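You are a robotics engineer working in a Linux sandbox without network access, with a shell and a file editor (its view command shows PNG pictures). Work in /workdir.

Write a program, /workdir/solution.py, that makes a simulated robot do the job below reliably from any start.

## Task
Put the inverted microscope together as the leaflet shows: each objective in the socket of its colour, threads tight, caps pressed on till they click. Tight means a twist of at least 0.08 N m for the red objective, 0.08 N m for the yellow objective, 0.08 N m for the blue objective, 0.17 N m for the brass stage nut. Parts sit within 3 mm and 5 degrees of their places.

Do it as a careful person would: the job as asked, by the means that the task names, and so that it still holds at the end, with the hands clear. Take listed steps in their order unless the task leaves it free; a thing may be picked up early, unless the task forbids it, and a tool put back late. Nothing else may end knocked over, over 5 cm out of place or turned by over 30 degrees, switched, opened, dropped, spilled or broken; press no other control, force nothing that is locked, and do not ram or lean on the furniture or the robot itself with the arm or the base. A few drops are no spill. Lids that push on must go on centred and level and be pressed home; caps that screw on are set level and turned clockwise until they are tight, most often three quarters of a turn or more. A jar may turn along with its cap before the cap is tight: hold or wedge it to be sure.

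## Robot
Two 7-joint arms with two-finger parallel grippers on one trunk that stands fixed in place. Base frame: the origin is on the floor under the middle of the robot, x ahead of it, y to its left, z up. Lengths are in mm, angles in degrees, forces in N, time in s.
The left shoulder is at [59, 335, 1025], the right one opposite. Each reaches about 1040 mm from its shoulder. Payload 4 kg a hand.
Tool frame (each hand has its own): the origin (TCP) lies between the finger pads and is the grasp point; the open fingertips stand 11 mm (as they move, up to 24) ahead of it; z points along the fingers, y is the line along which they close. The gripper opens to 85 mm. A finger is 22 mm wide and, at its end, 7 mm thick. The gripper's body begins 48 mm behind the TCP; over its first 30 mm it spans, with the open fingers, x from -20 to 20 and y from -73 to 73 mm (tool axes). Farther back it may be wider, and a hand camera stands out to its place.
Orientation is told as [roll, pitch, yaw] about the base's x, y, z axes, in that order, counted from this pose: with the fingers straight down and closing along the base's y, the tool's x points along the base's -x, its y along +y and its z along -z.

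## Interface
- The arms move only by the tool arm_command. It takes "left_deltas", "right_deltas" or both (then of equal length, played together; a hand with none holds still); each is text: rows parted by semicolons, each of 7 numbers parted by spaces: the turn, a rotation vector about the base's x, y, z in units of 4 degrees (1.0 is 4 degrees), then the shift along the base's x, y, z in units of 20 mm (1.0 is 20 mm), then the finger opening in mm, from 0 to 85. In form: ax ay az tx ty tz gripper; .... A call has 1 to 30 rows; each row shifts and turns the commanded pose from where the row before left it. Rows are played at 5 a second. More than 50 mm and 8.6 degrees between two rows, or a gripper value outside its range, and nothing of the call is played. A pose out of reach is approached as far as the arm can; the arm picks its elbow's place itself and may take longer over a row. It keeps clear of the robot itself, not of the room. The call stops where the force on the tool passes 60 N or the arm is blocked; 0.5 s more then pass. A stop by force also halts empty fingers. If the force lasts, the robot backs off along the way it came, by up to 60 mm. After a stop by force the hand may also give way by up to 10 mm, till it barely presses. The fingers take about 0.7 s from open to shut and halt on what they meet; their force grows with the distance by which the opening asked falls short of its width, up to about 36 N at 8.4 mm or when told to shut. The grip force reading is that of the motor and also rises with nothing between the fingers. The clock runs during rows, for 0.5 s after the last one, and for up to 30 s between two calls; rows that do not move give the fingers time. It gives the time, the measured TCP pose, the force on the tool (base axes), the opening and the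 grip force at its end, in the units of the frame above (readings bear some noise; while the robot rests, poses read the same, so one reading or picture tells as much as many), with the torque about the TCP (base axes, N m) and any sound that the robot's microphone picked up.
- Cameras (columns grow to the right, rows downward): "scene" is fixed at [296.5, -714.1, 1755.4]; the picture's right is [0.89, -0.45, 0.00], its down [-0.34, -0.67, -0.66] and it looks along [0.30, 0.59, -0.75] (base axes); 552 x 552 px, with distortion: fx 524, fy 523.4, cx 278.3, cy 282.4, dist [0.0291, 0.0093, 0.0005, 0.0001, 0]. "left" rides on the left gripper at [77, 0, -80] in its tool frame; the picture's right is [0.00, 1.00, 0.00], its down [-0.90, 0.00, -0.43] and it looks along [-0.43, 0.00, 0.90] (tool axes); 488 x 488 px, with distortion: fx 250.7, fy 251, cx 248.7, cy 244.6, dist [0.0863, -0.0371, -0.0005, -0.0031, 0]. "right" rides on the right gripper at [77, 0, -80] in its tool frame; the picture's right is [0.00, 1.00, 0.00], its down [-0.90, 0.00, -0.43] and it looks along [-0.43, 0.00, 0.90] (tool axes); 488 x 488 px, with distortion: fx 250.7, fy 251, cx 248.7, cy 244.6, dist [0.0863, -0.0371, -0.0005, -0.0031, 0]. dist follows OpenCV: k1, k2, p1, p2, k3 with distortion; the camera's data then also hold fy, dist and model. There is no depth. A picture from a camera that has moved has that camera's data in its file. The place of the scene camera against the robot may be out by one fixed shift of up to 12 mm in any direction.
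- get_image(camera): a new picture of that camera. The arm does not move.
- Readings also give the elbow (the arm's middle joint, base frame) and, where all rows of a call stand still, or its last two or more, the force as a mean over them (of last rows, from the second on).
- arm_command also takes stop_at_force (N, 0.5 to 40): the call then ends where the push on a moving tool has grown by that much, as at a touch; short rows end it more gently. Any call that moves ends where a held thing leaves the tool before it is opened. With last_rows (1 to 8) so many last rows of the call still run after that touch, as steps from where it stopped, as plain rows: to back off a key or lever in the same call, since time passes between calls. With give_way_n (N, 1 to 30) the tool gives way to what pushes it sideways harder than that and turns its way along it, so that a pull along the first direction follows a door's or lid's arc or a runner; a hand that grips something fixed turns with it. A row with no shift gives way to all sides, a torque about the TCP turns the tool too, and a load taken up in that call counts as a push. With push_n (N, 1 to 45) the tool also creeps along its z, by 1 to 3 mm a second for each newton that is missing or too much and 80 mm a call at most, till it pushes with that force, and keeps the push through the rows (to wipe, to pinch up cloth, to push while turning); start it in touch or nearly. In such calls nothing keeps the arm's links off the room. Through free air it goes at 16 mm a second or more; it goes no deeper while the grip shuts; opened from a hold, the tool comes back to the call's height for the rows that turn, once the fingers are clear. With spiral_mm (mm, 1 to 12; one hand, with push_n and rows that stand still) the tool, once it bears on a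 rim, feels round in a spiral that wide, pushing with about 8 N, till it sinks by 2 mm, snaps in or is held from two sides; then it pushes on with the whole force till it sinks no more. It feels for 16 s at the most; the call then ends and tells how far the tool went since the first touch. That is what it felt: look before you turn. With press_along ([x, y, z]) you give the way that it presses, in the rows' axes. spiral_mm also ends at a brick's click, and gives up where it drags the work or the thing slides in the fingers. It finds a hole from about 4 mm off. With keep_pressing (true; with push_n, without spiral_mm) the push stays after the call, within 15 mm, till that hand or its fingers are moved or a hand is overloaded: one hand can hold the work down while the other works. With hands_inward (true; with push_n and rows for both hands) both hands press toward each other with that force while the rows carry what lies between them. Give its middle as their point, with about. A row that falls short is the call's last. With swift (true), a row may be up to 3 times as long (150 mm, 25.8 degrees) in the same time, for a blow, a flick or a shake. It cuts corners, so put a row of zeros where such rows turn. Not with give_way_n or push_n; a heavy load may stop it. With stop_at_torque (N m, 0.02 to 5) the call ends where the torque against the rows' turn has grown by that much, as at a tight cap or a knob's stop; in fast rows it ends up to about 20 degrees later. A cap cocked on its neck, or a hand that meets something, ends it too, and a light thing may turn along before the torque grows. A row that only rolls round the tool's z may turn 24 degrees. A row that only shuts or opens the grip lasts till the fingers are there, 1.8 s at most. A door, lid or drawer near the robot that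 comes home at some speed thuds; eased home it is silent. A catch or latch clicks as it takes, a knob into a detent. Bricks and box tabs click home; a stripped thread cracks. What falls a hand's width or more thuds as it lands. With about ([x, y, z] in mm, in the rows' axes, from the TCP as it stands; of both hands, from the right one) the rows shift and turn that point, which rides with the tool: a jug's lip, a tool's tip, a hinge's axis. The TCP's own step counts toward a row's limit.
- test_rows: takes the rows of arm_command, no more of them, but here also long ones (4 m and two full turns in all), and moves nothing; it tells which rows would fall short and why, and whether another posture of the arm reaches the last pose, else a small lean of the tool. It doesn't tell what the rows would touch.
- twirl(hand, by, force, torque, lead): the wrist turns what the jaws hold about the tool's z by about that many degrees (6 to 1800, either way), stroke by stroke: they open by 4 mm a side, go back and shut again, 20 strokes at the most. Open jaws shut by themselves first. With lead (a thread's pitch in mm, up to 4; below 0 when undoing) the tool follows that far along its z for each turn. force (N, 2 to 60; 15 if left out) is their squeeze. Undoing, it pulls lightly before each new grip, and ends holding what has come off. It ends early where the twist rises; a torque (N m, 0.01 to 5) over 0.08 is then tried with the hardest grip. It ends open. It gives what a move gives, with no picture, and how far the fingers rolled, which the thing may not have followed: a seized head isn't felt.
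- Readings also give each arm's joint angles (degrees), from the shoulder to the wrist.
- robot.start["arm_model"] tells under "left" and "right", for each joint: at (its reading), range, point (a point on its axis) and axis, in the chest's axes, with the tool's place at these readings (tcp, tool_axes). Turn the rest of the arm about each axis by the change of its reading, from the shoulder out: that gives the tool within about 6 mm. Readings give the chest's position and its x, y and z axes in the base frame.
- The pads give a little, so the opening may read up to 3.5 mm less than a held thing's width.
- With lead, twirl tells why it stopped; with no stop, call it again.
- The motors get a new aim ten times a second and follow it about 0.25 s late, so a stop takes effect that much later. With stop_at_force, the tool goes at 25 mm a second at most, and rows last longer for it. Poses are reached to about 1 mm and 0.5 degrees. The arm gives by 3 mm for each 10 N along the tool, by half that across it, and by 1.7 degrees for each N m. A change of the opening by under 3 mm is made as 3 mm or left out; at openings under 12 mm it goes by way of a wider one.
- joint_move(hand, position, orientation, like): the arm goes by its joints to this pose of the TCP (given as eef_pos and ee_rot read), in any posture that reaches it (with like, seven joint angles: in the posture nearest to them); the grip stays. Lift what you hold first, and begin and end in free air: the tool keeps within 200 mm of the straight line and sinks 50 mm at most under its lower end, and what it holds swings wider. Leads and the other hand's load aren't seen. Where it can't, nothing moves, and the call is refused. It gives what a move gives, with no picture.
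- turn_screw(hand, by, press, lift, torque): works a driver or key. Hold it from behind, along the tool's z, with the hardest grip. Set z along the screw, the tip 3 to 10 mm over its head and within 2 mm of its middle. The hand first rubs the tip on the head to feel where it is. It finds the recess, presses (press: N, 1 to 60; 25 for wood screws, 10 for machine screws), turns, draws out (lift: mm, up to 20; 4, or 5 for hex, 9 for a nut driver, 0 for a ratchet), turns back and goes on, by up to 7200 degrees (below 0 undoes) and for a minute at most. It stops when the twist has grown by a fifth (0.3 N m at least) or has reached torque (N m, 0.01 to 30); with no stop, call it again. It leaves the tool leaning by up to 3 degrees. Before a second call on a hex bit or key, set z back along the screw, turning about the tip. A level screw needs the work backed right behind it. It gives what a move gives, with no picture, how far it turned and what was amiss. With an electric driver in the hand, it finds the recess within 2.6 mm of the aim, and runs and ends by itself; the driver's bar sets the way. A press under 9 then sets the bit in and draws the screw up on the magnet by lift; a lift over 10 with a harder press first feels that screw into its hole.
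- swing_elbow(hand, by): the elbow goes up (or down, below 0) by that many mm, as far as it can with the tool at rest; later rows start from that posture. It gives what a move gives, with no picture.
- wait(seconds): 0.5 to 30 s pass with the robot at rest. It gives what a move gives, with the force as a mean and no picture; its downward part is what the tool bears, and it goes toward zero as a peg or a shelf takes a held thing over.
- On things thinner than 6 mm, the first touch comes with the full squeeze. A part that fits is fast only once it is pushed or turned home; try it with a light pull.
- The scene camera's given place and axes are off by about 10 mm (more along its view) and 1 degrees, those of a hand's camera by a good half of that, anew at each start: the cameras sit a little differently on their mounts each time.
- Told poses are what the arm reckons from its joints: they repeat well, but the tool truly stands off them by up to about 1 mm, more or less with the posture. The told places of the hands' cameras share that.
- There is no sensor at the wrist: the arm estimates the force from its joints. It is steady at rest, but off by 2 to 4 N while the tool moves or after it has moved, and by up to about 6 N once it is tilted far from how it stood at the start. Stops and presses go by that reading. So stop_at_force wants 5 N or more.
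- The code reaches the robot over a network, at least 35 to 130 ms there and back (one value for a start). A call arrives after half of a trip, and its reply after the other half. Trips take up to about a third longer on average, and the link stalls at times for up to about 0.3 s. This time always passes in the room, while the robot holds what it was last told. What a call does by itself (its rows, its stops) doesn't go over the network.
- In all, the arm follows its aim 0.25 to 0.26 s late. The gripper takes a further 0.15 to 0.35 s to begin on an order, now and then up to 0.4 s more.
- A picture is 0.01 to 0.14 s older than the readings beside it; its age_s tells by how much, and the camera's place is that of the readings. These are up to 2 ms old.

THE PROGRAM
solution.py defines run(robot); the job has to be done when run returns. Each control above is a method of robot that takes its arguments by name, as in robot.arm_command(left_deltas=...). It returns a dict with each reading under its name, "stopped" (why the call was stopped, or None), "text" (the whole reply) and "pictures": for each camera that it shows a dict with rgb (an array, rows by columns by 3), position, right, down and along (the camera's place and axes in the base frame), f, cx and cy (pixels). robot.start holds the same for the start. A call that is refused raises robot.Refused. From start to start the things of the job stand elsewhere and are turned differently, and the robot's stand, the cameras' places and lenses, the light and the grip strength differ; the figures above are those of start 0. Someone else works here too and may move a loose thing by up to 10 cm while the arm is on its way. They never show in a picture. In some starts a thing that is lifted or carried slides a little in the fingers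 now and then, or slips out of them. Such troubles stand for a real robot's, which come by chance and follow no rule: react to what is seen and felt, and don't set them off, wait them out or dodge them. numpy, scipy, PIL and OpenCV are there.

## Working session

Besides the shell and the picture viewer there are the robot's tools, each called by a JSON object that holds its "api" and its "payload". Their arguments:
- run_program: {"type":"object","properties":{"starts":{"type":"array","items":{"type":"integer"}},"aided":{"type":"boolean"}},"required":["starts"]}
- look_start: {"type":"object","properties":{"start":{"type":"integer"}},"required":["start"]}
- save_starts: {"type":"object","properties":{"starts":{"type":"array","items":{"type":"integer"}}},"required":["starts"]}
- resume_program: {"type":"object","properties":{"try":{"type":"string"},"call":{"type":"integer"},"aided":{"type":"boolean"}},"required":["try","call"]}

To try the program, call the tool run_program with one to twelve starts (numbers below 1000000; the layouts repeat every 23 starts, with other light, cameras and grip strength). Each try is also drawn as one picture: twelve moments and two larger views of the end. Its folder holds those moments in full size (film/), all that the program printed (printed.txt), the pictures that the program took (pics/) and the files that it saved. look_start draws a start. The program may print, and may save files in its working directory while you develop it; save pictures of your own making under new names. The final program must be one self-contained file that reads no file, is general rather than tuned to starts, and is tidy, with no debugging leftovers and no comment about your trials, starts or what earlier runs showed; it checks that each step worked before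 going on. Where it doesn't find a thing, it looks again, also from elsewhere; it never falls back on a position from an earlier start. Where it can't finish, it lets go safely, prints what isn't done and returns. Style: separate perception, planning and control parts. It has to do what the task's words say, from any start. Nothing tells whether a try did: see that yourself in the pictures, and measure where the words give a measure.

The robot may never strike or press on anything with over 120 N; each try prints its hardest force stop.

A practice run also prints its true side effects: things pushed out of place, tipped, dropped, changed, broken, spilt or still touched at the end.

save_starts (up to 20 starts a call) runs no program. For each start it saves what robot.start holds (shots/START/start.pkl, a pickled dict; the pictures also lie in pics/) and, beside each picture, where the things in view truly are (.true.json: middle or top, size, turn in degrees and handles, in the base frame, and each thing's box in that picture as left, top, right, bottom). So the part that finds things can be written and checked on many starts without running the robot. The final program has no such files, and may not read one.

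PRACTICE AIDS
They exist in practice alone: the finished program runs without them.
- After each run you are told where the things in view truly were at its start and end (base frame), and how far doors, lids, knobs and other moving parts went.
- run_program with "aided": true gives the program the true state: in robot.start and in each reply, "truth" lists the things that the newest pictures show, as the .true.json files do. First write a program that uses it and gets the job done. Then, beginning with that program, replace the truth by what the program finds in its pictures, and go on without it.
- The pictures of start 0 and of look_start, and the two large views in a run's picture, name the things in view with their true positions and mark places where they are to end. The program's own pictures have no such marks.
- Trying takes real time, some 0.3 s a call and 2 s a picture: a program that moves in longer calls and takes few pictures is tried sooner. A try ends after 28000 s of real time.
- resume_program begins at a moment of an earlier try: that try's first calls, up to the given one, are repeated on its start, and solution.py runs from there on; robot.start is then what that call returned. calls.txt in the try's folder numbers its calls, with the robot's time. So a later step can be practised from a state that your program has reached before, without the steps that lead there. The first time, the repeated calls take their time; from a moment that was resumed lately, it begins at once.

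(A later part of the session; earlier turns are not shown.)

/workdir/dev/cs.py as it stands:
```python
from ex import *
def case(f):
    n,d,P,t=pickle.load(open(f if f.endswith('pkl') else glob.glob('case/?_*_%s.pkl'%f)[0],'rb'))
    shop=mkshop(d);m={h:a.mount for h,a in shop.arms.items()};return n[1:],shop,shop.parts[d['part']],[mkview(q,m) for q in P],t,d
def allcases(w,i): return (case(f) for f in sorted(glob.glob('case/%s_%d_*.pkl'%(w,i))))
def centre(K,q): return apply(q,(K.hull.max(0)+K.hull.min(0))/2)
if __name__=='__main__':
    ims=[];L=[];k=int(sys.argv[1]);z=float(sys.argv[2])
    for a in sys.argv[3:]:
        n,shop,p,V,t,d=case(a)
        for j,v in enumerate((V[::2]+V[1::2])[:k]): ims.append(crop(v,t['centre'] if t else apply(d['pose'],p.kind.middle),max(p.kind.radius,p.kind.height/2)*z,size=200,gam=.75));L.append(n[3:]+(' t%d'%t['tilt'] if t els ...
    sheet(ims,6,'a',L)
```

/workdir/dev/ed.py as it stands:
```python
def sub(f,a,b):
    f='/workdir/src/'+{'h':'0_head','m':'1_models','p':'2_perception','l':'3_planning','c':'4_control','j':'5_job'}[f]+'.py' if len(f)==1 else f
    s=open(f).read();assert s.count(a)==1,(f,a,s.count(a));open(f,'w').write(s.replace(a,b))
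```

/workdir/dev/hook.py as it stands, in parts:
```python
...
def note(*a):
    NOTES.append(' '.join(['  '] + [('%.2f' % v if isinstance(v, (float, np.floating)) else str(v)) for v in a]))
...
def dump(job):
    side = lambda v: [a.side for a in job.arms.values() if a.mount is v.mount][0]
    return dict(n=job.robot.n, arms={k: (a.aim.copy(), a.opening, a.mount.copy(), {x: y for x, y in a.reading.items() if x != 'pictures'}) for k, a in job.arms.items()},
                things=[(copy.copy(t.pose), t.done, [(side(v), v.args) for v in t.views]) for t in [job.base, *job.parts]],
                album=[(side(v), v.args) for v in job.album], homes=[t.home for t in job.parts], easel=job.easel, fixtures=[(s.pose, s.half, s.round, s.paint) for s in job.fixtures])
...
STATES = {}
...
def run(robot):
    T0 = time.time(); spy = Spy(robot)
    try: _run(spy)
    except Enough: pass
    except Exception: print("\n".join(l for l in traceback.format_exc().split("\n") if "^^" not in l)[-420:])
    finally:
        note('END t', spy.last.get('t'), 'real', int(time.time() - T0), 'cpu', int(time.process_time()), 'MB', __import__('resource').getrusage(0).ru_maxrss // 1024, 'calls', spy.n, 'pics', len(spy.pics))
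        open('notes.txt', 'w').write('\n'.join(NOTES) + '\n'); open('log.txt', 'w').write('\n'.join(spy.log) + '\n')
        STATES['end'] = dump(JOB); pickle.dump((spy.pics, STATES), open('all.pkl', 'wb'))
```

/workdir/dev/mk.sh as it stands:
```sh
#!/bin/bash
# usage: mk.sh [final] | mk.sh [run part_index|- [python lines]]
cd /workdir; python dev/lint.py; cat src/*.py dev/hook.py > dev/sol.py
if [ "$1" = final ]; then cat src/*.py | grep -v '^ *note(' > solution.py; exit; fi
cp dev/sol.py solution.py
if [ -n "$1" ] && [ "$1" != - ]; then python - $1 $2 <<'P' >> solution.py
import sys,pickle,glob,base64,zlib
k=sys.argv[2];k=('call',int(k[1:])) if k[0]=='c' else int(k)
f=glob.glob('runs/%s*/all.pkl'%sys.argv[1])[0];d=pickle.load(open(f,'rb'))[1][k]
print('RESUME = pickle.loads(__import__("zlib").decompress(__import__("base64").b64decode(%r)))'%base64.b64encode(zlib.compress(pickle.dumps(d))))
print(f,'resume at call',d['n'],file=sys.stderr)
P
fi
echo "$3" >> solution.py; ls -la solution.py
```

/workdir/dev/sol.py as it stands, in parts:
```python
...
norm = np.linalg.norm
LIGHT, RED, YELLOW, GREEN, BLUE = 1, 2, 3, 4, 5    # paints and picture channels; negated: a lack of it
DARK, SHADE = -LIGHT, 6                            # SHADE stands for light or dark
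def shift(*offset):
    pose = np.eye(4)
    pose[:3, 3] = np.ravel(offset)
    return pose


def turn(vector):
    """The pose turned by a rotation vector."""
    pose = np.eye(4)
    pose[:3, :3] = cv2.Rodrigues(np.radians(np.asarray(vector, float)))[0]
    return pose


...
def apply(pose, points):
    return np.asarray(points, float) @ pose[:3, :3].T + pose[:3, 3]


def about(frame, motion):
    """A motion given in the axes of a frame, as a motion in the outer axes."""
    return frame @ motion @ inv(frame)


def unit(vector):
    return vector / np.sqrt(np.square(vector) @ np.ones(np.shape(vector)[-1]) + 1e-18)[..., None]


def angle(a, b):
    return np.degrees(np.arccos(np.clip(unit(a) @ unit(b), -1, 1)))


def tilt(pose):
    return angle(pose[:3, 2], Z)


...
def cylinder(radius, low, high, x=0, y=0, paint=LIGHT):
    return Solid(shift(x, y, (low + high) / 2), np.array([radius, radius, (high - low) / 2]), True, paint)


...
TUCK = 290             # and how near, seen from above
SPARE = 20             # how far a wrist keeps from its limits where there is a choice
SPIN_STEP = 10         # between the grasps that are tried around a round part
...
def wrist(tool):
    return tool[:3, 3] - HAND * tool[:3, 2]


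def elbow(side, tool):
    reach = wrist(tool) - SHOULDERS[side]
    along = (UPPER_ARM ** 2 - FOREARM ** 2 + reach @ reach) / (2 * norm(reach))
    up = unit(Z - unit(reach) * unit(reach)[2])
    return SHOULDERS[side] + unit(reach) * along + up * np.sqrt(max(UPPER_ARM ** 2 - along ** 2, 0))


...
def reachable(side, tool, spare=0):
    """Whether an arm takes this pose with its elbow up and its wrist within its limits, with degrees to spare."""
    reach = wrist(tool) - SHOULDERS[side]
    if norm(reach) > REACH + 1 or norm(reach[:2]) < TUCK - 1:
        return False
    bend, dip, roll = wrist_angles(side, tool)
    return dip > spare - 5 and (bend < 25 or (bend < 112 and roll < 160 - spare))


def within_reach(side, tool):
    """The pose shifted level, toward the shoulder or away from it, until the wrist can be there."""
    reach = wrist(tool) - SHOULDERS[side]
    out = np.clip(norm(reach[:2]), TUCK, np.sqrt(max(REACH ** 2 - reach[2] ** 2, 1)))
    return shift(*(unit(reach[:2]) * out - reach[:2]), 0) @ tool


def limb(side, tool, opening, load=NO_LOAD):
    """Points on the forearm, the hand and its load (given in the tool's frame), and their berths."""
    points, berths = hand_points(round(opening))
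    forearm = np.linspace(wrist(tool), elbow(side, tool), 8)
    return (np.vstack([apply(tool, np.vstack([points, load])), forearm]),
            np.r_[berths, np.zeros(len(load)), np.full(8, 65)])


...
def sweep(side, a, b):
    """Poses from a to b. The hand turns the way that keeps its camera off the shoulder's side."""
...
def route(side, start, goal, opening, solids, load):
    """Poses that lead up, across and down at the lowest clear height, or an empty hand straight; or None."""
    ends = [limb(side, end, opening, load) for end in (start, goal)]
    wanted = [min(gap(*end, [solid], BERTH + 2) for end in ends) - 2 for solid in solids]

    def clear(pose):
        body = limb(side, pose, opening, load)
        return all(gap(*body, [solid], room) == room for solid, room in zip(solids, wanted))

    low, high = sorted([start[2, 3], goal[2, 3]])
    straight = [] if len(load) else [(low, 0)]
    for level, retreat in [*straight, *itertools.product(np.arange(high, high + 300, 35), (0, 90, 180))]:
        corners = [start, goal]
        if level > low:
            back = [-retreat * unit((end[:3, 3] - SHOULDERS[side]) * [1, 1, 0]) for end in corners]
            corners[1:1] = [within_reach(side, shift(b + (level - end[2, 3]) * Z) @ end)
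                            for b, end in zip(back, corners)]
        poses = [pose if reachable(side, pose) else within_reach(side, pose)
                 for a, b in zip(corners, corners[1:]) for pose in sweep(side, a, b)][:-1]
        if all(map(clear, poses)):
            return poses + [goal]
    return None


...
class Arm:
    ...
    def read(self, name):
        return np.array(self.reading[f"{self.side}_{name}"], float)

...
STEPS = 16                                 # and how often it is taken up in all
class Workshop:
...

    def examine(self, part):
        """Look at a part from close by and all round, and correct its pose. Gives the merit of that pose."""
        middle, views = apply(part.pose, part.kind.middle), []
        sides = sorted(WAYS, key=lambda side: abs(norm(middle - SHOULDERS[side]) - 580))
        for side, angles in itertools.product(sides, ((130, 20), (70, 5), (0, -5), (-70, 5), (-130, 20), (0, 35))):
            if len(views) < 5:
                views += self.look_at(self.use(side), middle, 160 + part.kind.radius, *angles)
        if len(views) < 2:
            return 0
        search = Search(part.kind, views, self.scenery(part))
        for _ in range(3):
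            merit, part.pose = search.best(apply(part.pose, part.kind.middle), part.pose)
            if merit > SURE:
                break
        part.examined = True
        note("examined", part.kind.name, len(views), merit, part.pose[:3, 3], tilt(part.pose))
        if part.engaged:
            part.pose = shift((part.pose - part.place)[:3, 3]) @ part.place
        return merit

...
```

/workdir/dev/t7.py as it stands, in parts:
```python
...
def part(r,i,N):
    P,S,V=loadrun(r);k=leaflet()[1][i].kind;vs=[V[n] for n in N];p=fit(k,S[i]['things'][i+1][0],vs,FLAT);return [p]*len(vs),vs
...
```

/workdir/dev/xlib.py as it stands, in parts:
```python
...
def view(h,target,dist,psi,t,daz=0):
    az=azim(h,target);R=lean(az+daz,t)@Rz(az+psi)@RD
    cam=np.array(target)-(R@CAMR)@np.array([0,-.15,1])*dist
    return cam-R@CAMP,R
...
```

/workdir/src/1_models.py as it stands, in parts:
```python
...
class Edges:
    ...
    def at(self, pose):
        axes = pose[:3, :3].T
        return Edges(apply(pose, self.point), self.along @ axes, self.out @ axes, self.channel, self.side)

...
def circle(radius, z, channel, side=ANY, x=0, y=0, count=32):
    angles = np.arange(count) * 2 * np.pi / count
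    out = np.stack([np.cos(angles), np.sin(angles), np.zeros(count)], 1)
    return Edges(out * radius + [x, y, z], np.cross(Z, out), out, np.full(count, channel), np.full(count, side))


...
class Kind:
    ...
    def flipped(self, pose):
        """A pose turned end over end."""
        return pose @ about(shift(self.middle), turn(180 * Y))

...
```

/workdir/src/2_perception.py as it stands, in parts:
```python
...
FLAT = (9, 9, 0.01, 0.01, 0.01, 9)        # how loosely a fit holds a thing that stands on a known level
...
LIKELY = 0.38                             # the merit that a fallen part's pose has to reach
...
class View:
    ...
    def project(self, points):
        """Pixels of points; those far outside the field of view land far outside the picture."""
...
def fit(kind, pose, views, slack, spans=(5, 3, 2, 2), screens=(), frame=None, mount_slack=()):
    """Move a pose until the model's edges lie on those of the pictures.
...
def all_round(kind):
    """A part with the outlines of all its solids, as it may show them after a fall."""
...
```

```bash
cd /workdir/dev && cp -r ../src ../src_bak6 && PYTHONPATH=. python - <<'E'
from ed import sub
sub('m','''    two_faced: bool = False  # whether it looks all but the same either way up
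''','''    recess: tuple = ()       # where only that tells its top: a radius in it, one on its rim, and its least shade
''')
sub('m','''patches=(cylinder(13, -1, 16, paint=SHADE),), two_faced=True,''','''patches=(cylinder(13, -1, 16, paint=SHADE),), recess=(15, 16, 0.05),''')
sub('m','''two_faced=True, entry=4)''','''recess=(12.25, 14, 0.23), entry=4)''')
sub('p','0.2 if self.kind.two_faced else 0.02','0.2 if self.kind.recess else 0.02')
sub('p','''def spot_base(view, middle, half):''','''def recess_shade(kind, pose, view):
    """How much darker than its rim the top of a part is where it should have its recess."""
    pose, light = fit(all_round(kind), pose, [view], FLAT, (2, 2)), view.rgb.sum(2, dtype=np.float32) + 3
    rings = [view.project(circle(radius, kind.height, LIGHT, count=72).at(pose).point) for radius in kind.recess[:2]]
    recess, rim = np.log(cv2.remap(light, np.float32(rings), None, cv2.INTER_LINEAR, borderMode=cv2.BORDER_REPLICATE))
    return np.maximum(rim - recess, -0.1).mean()


def true_way_up(kind, pose, views):
    """The pose of a part whose ends look all but alike, turned over if the end that shows says so."""
    upright = pose if tilt(pose) < 90 else kind.flipped(pose)
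    shades = [recess_shade(kind, upright, view) for view in views
              if angle((view.pose - upright)[:3, 3], upright[:3, 2]) < 50]
    if len(shades) < 2:
        return pose
    return upright if np.quantile(shades, 0.7) > kind.recess[2] else kind.flipped(upright)


def spot_base(view, middle, half):''')
sub('j','''                break
        part.examined = True
''','''                break
        if part.kind.recess:
            part.pose = true_way_up(part.kind, part.pose, views)
        part.examined = True
''')
E
./mk.sh; cat > w7.py <<'E'
from cs import *
bad=tot=0
for i in(13,14,17):
    for n,shop,p,V,t,d in allcases('e',i):
        if not t or 60<t['tilt']<120: continue
        K=p.kind;pose=d['pose']
        if abs(90-tilt(pose))<30 or norm(centre(K,pose)-t['centre'])>4: continue
        for q in (pose,K.flipped(pose)):
            r=true_way_up(K,q,V);tot+=1
            if abs(tilt(r)-t['tilt'])>30: bad+=1;print(i,n,t['tilt'],tilt(r))
print(bad,tot)
E
python w7.py; cat mild.py; cat r3.py
```

```text
-rw-r--r-- 1 agent agent 114452 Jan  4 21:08 solution.py
13 20.6:794 139 42.11003298049851
13 20.6:794 139 42.11003298049851
2 122
_inst2 = _install
def _install(job, part):
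    """drop the part on purpose, then recover it and (if FIT) install it"""
    i = job.parts.index(part); rng = np.random.default_rng(int(job.base.pose[1, 3] * 100) % 9999 + i)
    if i not in DROP:
        if FIT: _inst2(job, part)
        return
    if not FIT: part.parent, part.seat = job.base, inv(job.base.pose) @ part.place
    try:
        a = Fitting(job, part, *plan_transfer(part, job.obstacles(part))); arm = a.arm
        a.take(); a.lift()
        for tries in range(300):
            tl = rng.uniform(0, 22)
            d = apply(turn(rng.uniform(0, 360) * Z), X)
            t = shift(*rng.uniform(-9, 9, 2), rng.uniform(0, 15) + tries / 10) @ about(shift(arm.pose[:3, 3]), turn(tl * d)) @ arm.pose
            if reachable(arm.side, t, SPARE) and gap(*limb(arm.side, t, 70, apply(a.held, part.kind.hull)), job.obstacles(part)) > 5: break
        job.travel(arm, t, part, a.held); arm.play([min(arm.width + 25, 85)] * 12); part.pose = arm.pose @ a.held; part.lose()
    except Setback as e: note('drop failed', str(e)); part.lose()
    try: _inst2(job, part)
    except Ready: note('READY')
    except Setback: note('FAILED'); part.trail = None; part.done = True
class Ready(Exception): pass
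_ns = next_step
def next_step(job, part):
    s = _ns(job, part)
    if not FIT and isinstance(s, Fitting):
        try: s.take()
        finally: s.let_go()
        raise Ready
    return s
from cs import *
for a in sys.argv[1:]:
    n,shop,p,V,t,d=case(a);p.pose=d['pose'];K=p.kind;S=shop.obstacles(p)
    m=apply(p.pose,K.middle);side=min(WAYS,key=lambda s:norm(m-SHOULDERS[s]))
    print(n,m,'axis',p.pose[:3,2],'dist',norm((m-SHOULDERS[side])[:2]),'axis vs outward',wrap(bearing(p.pose[:3,2])-bearing(m-SHOULDERS[side])),'gap',gap(apply(p.pose,K.hull),0,[s for s in S if s.pose[2,3]>BENCH],99))
    for soles in (K.footings,K.soles):
        P=pinches(K,p.pose,soles);cnt=np.zeros(3,int)
        for cost,grip,option,sole in P:
            tool=p.pose@option;way=[tool@shift(0,0,-b) for b in (0,DRAW/2,DRAW)]
            r=all(reachable(side,q,SPARE) for q in (*way,lifted(tool,p)));c=all(clearance(side,q,grip.wide,p.solids+S)>2 for q in way) if r else 0
            cnt+=[1,r,bool(r and c)]
        print(' ',len(soles),cnt)
    t0=time.time();mv=plan_righting(p,shop.free_spots(p),S);print(mv and (mv[1][:3,3],tilt(mv[1]),mv[0].cost),time.time()-t0, [s.round() for s in shop.free_spots(p)])
```

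```bash
cd /workdir/dev; cat > flip.py <<'E'
_inst2 = _install
def _install(job, part):
    if job.parts.index(part) in FLIP: part.pose = part.kind.flipped(part.pose)
    _inst2(job, part)
GO_ON = True; FLIP = (13, 14, 17); SKIP = (0, 1, 2, 3, 4, 5, 6, 7, 8); LAST = 17; LIMIT = 3000
E
./mk.sh - - "$(cat flip.py)"
```

```text
-rw-r--r-- 1 agent agent 114690 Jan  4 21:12 solution.py
```

{"api": "run_program", "payload": {"starts": [63,13,14,2,8], "aided": true}}

```text
start 63: the program ran to its end; ended at 1001 s after 459 calls; force stops 0; side effects: none; picture: runs/032_start63/film.png
truly, at the start (base frame, mm): stage plate middle [654.0, 335.0, 925.0], turned -91.0 degrees; blue dish ring middle [722.0, 497.0, 908.0], turned -90.0 degrees; pink culture dish middle [784.0, 348.0, 906.0], turned -83.0 degrees; binocular head middle [546.0, -123.0, 941.0], turned -65.0 degrees; eyepiece middle [661.0, -123.0, 926.0], turned -127.0 degrees; eyepiece middle [650.0, -251.0, 926.0], turned -104.0 degrees; lamp pillar middle [801.0, -114.0, 994.0], turned -88.0 degrees; condenser middle [714.0, -237.0, 928.0], turned -86.0 degrees; green filter middle [602.0, -312.0, 906.0], turned -78.0 degrees; red objective middle [532.0, 326.0, 923.0], turned -102.0 degrees; yellow objective middle [522.0, 277.0, 927.0], turned -102.0 degrees; blue objective middle [543.0, 375.0, 931.0], turned -102.0 degrees; black socket stopper middle [511.0, 228.0, 916.0], turned -102.0 degrees; brass stage nut middle [512.0, 456.0, 908.0], turned -110.0 degrees; brass stage nut middle [630.0, 508.0, 908.0], turned -54.0 degrees; grey eyecup middle [545.0, -272.0, 908.0], turned -110.0 degrees
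truly, at the end (base frame, mm): stage plate middle [654.0, 335.0, 925.0], turned -91.0 degrees; blue dish ring middle [722.0, 497.0, 908.0], turned -90.0 degrees; pink culture dish middle [784.0, 348.0, 906.0], turned -83.0 degrees; binocular head middle [537.0, 83.0, 1037.0], turned -90.0 degrees; eyepiece middle [502.0, 51.0, 1071.0], turned -87.0 degrees; lamp pillar middle [736.0, 83.0, 1054.0], turned -90.0 degrees; condenser middle [691.0, 83.0, 1133.0], turned -79.0 degrees; green filter middle [691.0, 84.0, 1164.0], turned -59.0 degrees; red objective middle [532.0, 326.0, 923.0], turned -102.0 degrees; yellow objective middle [522.0, 277.0, 927.0], turned -102.0 degrees; blue objective middle [543.0, 375.0, 931.0], turned -102.0 degrees; black socket stopper middle [511.0, 228.0, 916.0], turned -102.0 degrees; brass stage nut middle [512.0, 456.0, 908.0], turned -110.0 degrees; brass stage nut middle [630.0, 508.0, 908.0], turned -54.0 degrees; grey eyecup middle [485.0, 51.0, 1092.0], turned -56.0 degrees; red port cap middle [564.0, 83.0, 1056.0], turned -62.0 degrees
grey eyecup: the right arm fell short of its aim

start 13: the program ran to its end; ended at 1123 s after 513 calls; force stops 0; side effects: none; picture: runs/032_start13/film.png
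truly, at the start (base frame, mm): stage plate middle [555.0, 466.0, 925.0], turned -77.0 degrees; blue dish ring middle [501.0, 644.0, 908.0], turned -98.0 degrees; pink culture dish middle [647.0, 497.0, 906.0], turned -91.0 degrees; binocular head middle [608.0, 29.0, 941.0], turned -98.0 degrees; eyepiece middle [513.0, -2.0, 926.0], turned -63.0 degrees; eyepiece middle [631.0, -154.0, 926.0], turned -50.0 degrees; lamp pillar middle [786.0, 81.0, 994.0], turned -61.0 degrees; condenser middle [688.0, -69.0, 928.0], turned -45.0 degrees; green filter middle [643.0, -210.0, 906.0], turned -66.0 degrees; red objective middle [409.0, 434.0, 923.0], turned -77.0 degrees; yellow objective middle [421.0, 386.0, 927.0], turned -77.0 degrees; blue objective middle [398.0, 483.0, 931.0], turned -77.0 degrees; black socket stopper middle [432.0, 337.0, 916.0], turned -77.0 degrees; brass stage nut middle [397.0, 645.0, 908.0], turned -61.0 degrees; brass stage nut middle [396.0, 551.0, 908.0], turned -60.0 degrees; grey eyecup middle [599.0, -102.0, 908.0], turned -72.0 degrees
truly, at the end (base frame, mm): stage plate middle [555.0, 466.0, 925.0], turned -77.0 degrees; blue dish ring middle [501.0, 644.0, 908.0], turned -98.0 degrees; pink culture dish middle [647.0, 497.0, 906.0], turned -91.0 degrees; binocular head middle [491.0, 199.0, 1037.0], turned -77.0 degrees; eyepiece middle [464.0, 161.0, 1071.0], turned -66.0 degrees; eyepiece middle [450.0, 221.0, 1071.0], turned -38.0 degrees; lamp pillar middle [685.0, 244.0, 1054.0], turned -77.0 degrees; condenser middle [641.0, 234.0, 1133.0], turned -34.0 degrees; green filter middle [640.0, 234.0, 1164.0], turned 176.0 degrees; red objective middle [409.0, 434.0, 923.0], turned -77.0 degrees; yellow objective middle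 [421.0, 386.0, 927.0], turned -77.0 degrees; blue objective middle [398.0, 483.0, 931.0], turned -77.0 degrees; black socket stopper middle [432.0, 337.0, 916.0], turned -77.0 degrees; brass stage nut middle [397.0, 645.0, 908.0], turned -61.0 degrees; brass stage nut middle [396.0, 551.0, 908.0], turned -60.0 degrees; grey eyecup middle [432.0, 217.0, 1092.0], turned 140.0 degrees

start 14: the program ran to its end; ended at 810 s after 370 calls; force stops 0; side effects: none; picture: runs/032_start14/film.png
truly, at the start (base frame, mm): stage plate middle [714.0, -115.0, 925.0], turned -123.0 degrees; blue dish ring middle [888.0, -28.0, 908.0], turned -128.0 degrees; pink culture dish middle [817.0, -170.0, 906.0], turned -123.0 degrees; binocular head middle [393.0, -386.0, 941.0], turned -115.0 degrees; eyepiece middle [357.0, -506.0, 926.0], turned -132.0 degrees; eyepiece middle [322.0, -552.0, 926.0], turned -142.0 degrees; lamp pillar middle [583.0, -546.0, 994.0], turned -93.0 degrees; condenser middle [437.0, -585.0, 928.0], turned -99.0 degrees; green filter middle [321.0, -688.0, 906.0], turned -115.0 degrees; red objective middle [613.0, -59.0, 923.0], turned -134.0 degrees; yellow objective middle [578.0, -95.0, 927.0], turned -134.0 degrees; blue objective middle [648.0, -24.0, 931.0], turned -134.0 degrees; black socket stopper middle [543.0, -131.0, 916.0], turned -134.0 degrees; brass stage nut middle [662.0, 46.0, 908.0], turned -150.0 degrees; brass stage nut middle [703.0, 25.0, 908.0], turned -125.0 degrees; grey eyecup middle [285.0, -600.0, 908.0], turned -103.0 degrees
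truly, at the end (base frame, mm): stage plate middle [714.0, -115.0, 925.0], turned -123.0 degrees; blue dish ring middle [888.0, -28.0, 908.0], turned -128.0 degrees; pink culture dish middle [817.0, -170.0, 906.0], turned -123.0 degrees; binocular head middle [492.0, -235.0, 1037.0], turned -126.0 degrees; eyepiece middle [446.0, -240.0, 1071.0], turned -114.0 degrees; eyepiece middle [482.0, -190.0, 1071.0], turned -138.0 degrees; lamp pillar middle [652.0, -354.0, 1054.0], turned -127.0 degrees; condenser middle [616.0, -328.0, 1133.0], turned -79.0 degrees; green filter middle [615.0, -328.0, 1164.0], turned -55.0 degrees; red objective middle [613.0, -59.0, 923.0], turned -134.0 degrees; yellow objective middle [578.0, -95.0, 927.0], turned -134.0 degrees; blue objective middle [648.0, -24.0, 931.0], turned -134.0 degrees; black socket stopper middle [543.0, -131.0, 916.0], turned -134.0 degrees; brass stage nut middle [662.0, 46.0, 908.0], turned -150.0 degrees; brass stage nut middle [703.0, 25.0, 908.0], turned -125.0 degrees; grey eyecup middle [468.0, -179.0, 1092.0], turned 27.0 degrees

start 2: the program ran to its end; ended at 1159 s after 520 calls; force stops 0; side effects: none; picture: runs/032_start2/film.png
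truly, at the start (base frame, mm): stage plate middle [574.0, 444.0, 925.0], turned -82.0 degrees; blue dish ring middle [603.0, 638.0, 908.0], turned -88.0 degrees; pink culture dish middle [709.0, 521.0, 906.0], turned -100.0 degrees; binocular head middle [549.0, -11.0, 941.0], turned -72.0 degrees; eyepiece middle [653.0, -101.0, 926.0], turned -98.0 degrees; eyepiece middle [619.0, -161.0, 926.0], turned -79.0 degrees; lamp pillar middle [733.0, 44.0, 994.0], turned -84.0 degrees; condenser middle [740.0, -66.0, 928.0], turned -86.0 degrees; green filter middle [642.0, -227.0, 906.0], turned -107.0 degrees; red objective middle [474.0, 427.0, 923.0], turned -79.0 degrees; yellow objective middle [483.0, 378.0, 927.0], turned -79.0 degrees; blue objective middle [464.0, 476.0, 931.0], turned -79.0 degrees; black socket stopper middle [492.0, 329.0, 916.0], turned -79.0 degrees; brass stage nut middle [475.0, 630.0, 908.0], turned -67.0 degrees; brass stage nut middle [514.0, 594.0, 908.0], turned -81.0 degrees; grey eyecup middle [554.0, -164.0, 908.0], turned -88.0 degrees
truly, at the end (base frame, mm): stage plate middle [574.0, 444.0, 925.0], turned -82.0 degrees; blue dish ring middle [603.0, 638.0, 908.0], turned -88.0 degrees; pink culture dish middle [709.0, 521.0, 906.0], turned -100.0 degrees; binocular head middle [513.0, 186.0, 1037.0], turned -79.0 degrees; eyepiece middle [484.0, 149.0, 1071.0], turned -88.0 degrees; eyepiece middle [472.0, 210.0, 1071.0], turned -62.0 degrees; lamp pillar middle [708.0, 224.0, 1054.0], turned -79.0 degrees; condenser middle [664.0, 215.0, 1133.0], turned -76.0 degrees; green filter middle [664.0, 215.0, 1164.0], turned 26.0 degrees; red objective middle [474.0, 427.0, 923.0], turned -79.0 degrees; yellow objective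 middle [483.0, 378.0, 927.0], turned -79.0 degrees; black socket stopper middle [492.0, 329.0, 916.0], turned -79.0 degrees; brass stage nut middle [475.0, 630.0, 908.0], turned -67.0 degrees; brass stage nut middle [514.0, 594.0, 908.0], turned -81.0 degrees; grey eyecup middle [455.0, 207.0, 1092.0], turned 113.0 degrees; grey eyecup middle [467.0, 146.0, 1092.0], turned 17.0 degrees

start 8: the program ran to its end; ended at 1440 s after 602 calls; force stops 0; side effects: none; picture: runs/032_start8/film.png
truly, at the start (base frame, mm): stage plate middle [634.0, 309.0, 925.0], turned -92.0 degrees; blue dish ring middle [657.0, 484.0, 908.0], turned -98.0 degrees; pink culture dish middle [738.0, 348.0, 906.0], turned -63.0 degrees; binocular head middle [527.0, -56.0, 941.0], turned -82.0 degrees; eyepiece middle [556.0, -150.0, 926.0], turned -77.0 degrees; eyepiece middle [581.0, -260.0, 926.0], turned -70.0 degrees; lamp pillar middle [765.0, -120.0, 994.0], turned -96.0 degrees; condenser middle [622.0, -146.0, 928.0], turned -81.0 degrees; green filter middle [652.0, -386.0, 906.0], turned -102.0 degrees; red objective middle [532.0, 350.0, 923.0], turned -89.0 degrees; yellow objective middle [533.0, 300.0, 927.0], turned -89.0 degrees; blue objective middle [531.0, 400.0, 931.0], turned -89.0 degrees; black socket stopper middle [534.0, 250.0, 916.0], turned -89.0 degrees; brass stage nut middle [522.0, 463.0, 908.0], turned -94.0 degrees; brass stage nut middle [546.0, 523.0, 908.0], turned -90.0 degrees; grey eyecup middle [522.0, -280.0, 908.0], turned -82.0 degrees
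truly, at the end (base frame, mm): stage plate middle [634.0, 309.0, 925.0], turned -92.0 degrees; blue dish ring middle [657.0, 484.0, 908.0], turned -98.0 degrees; pink culture dish middle [738.0, 348.0, 906.0], turned -63.0 degrees; binocular head middle [526.0, 90.0, 1037.0], turned -89.0 degrees; eyepiece middle [491.0, 120.0, 1071.0], turned -59.0 degrees; eyepiece middle [492.0, 59.0, 1071.0], turned -44.0 degrees; lamp pillar middle [725.0, 92.0, 1054.0], turned -89.0 degrees; condenser middle [681.0, 91.0, 1133.0], turned -70.0 degrees; green filter middle [680.0, 91.0, 1164.0], turned -127.0 degrees; red objective middle [532.0, 350.0, 923.0], turned -89.0 degrees; yellow objective middle [533.0, 300.0, 927.0], turned -89.0 degrees; blue objective middle [531.0, 400.0, 931.0], turned -89.0 degrees; black socket stopper middle [534.0, 250.0, 916.0], turned -89.0 degrees; brass stage nut middle [522.0, 463.0, 908.0], turned -94.0 degrees; brass stage nut middle [546.0, 523.0, 908.0], turned -90.0 degrees; grey eyecup middle [474.0, 58.0, 1092.0], turned -66.0 degrees
grey eyecup: the right arm fell short of its aim
```

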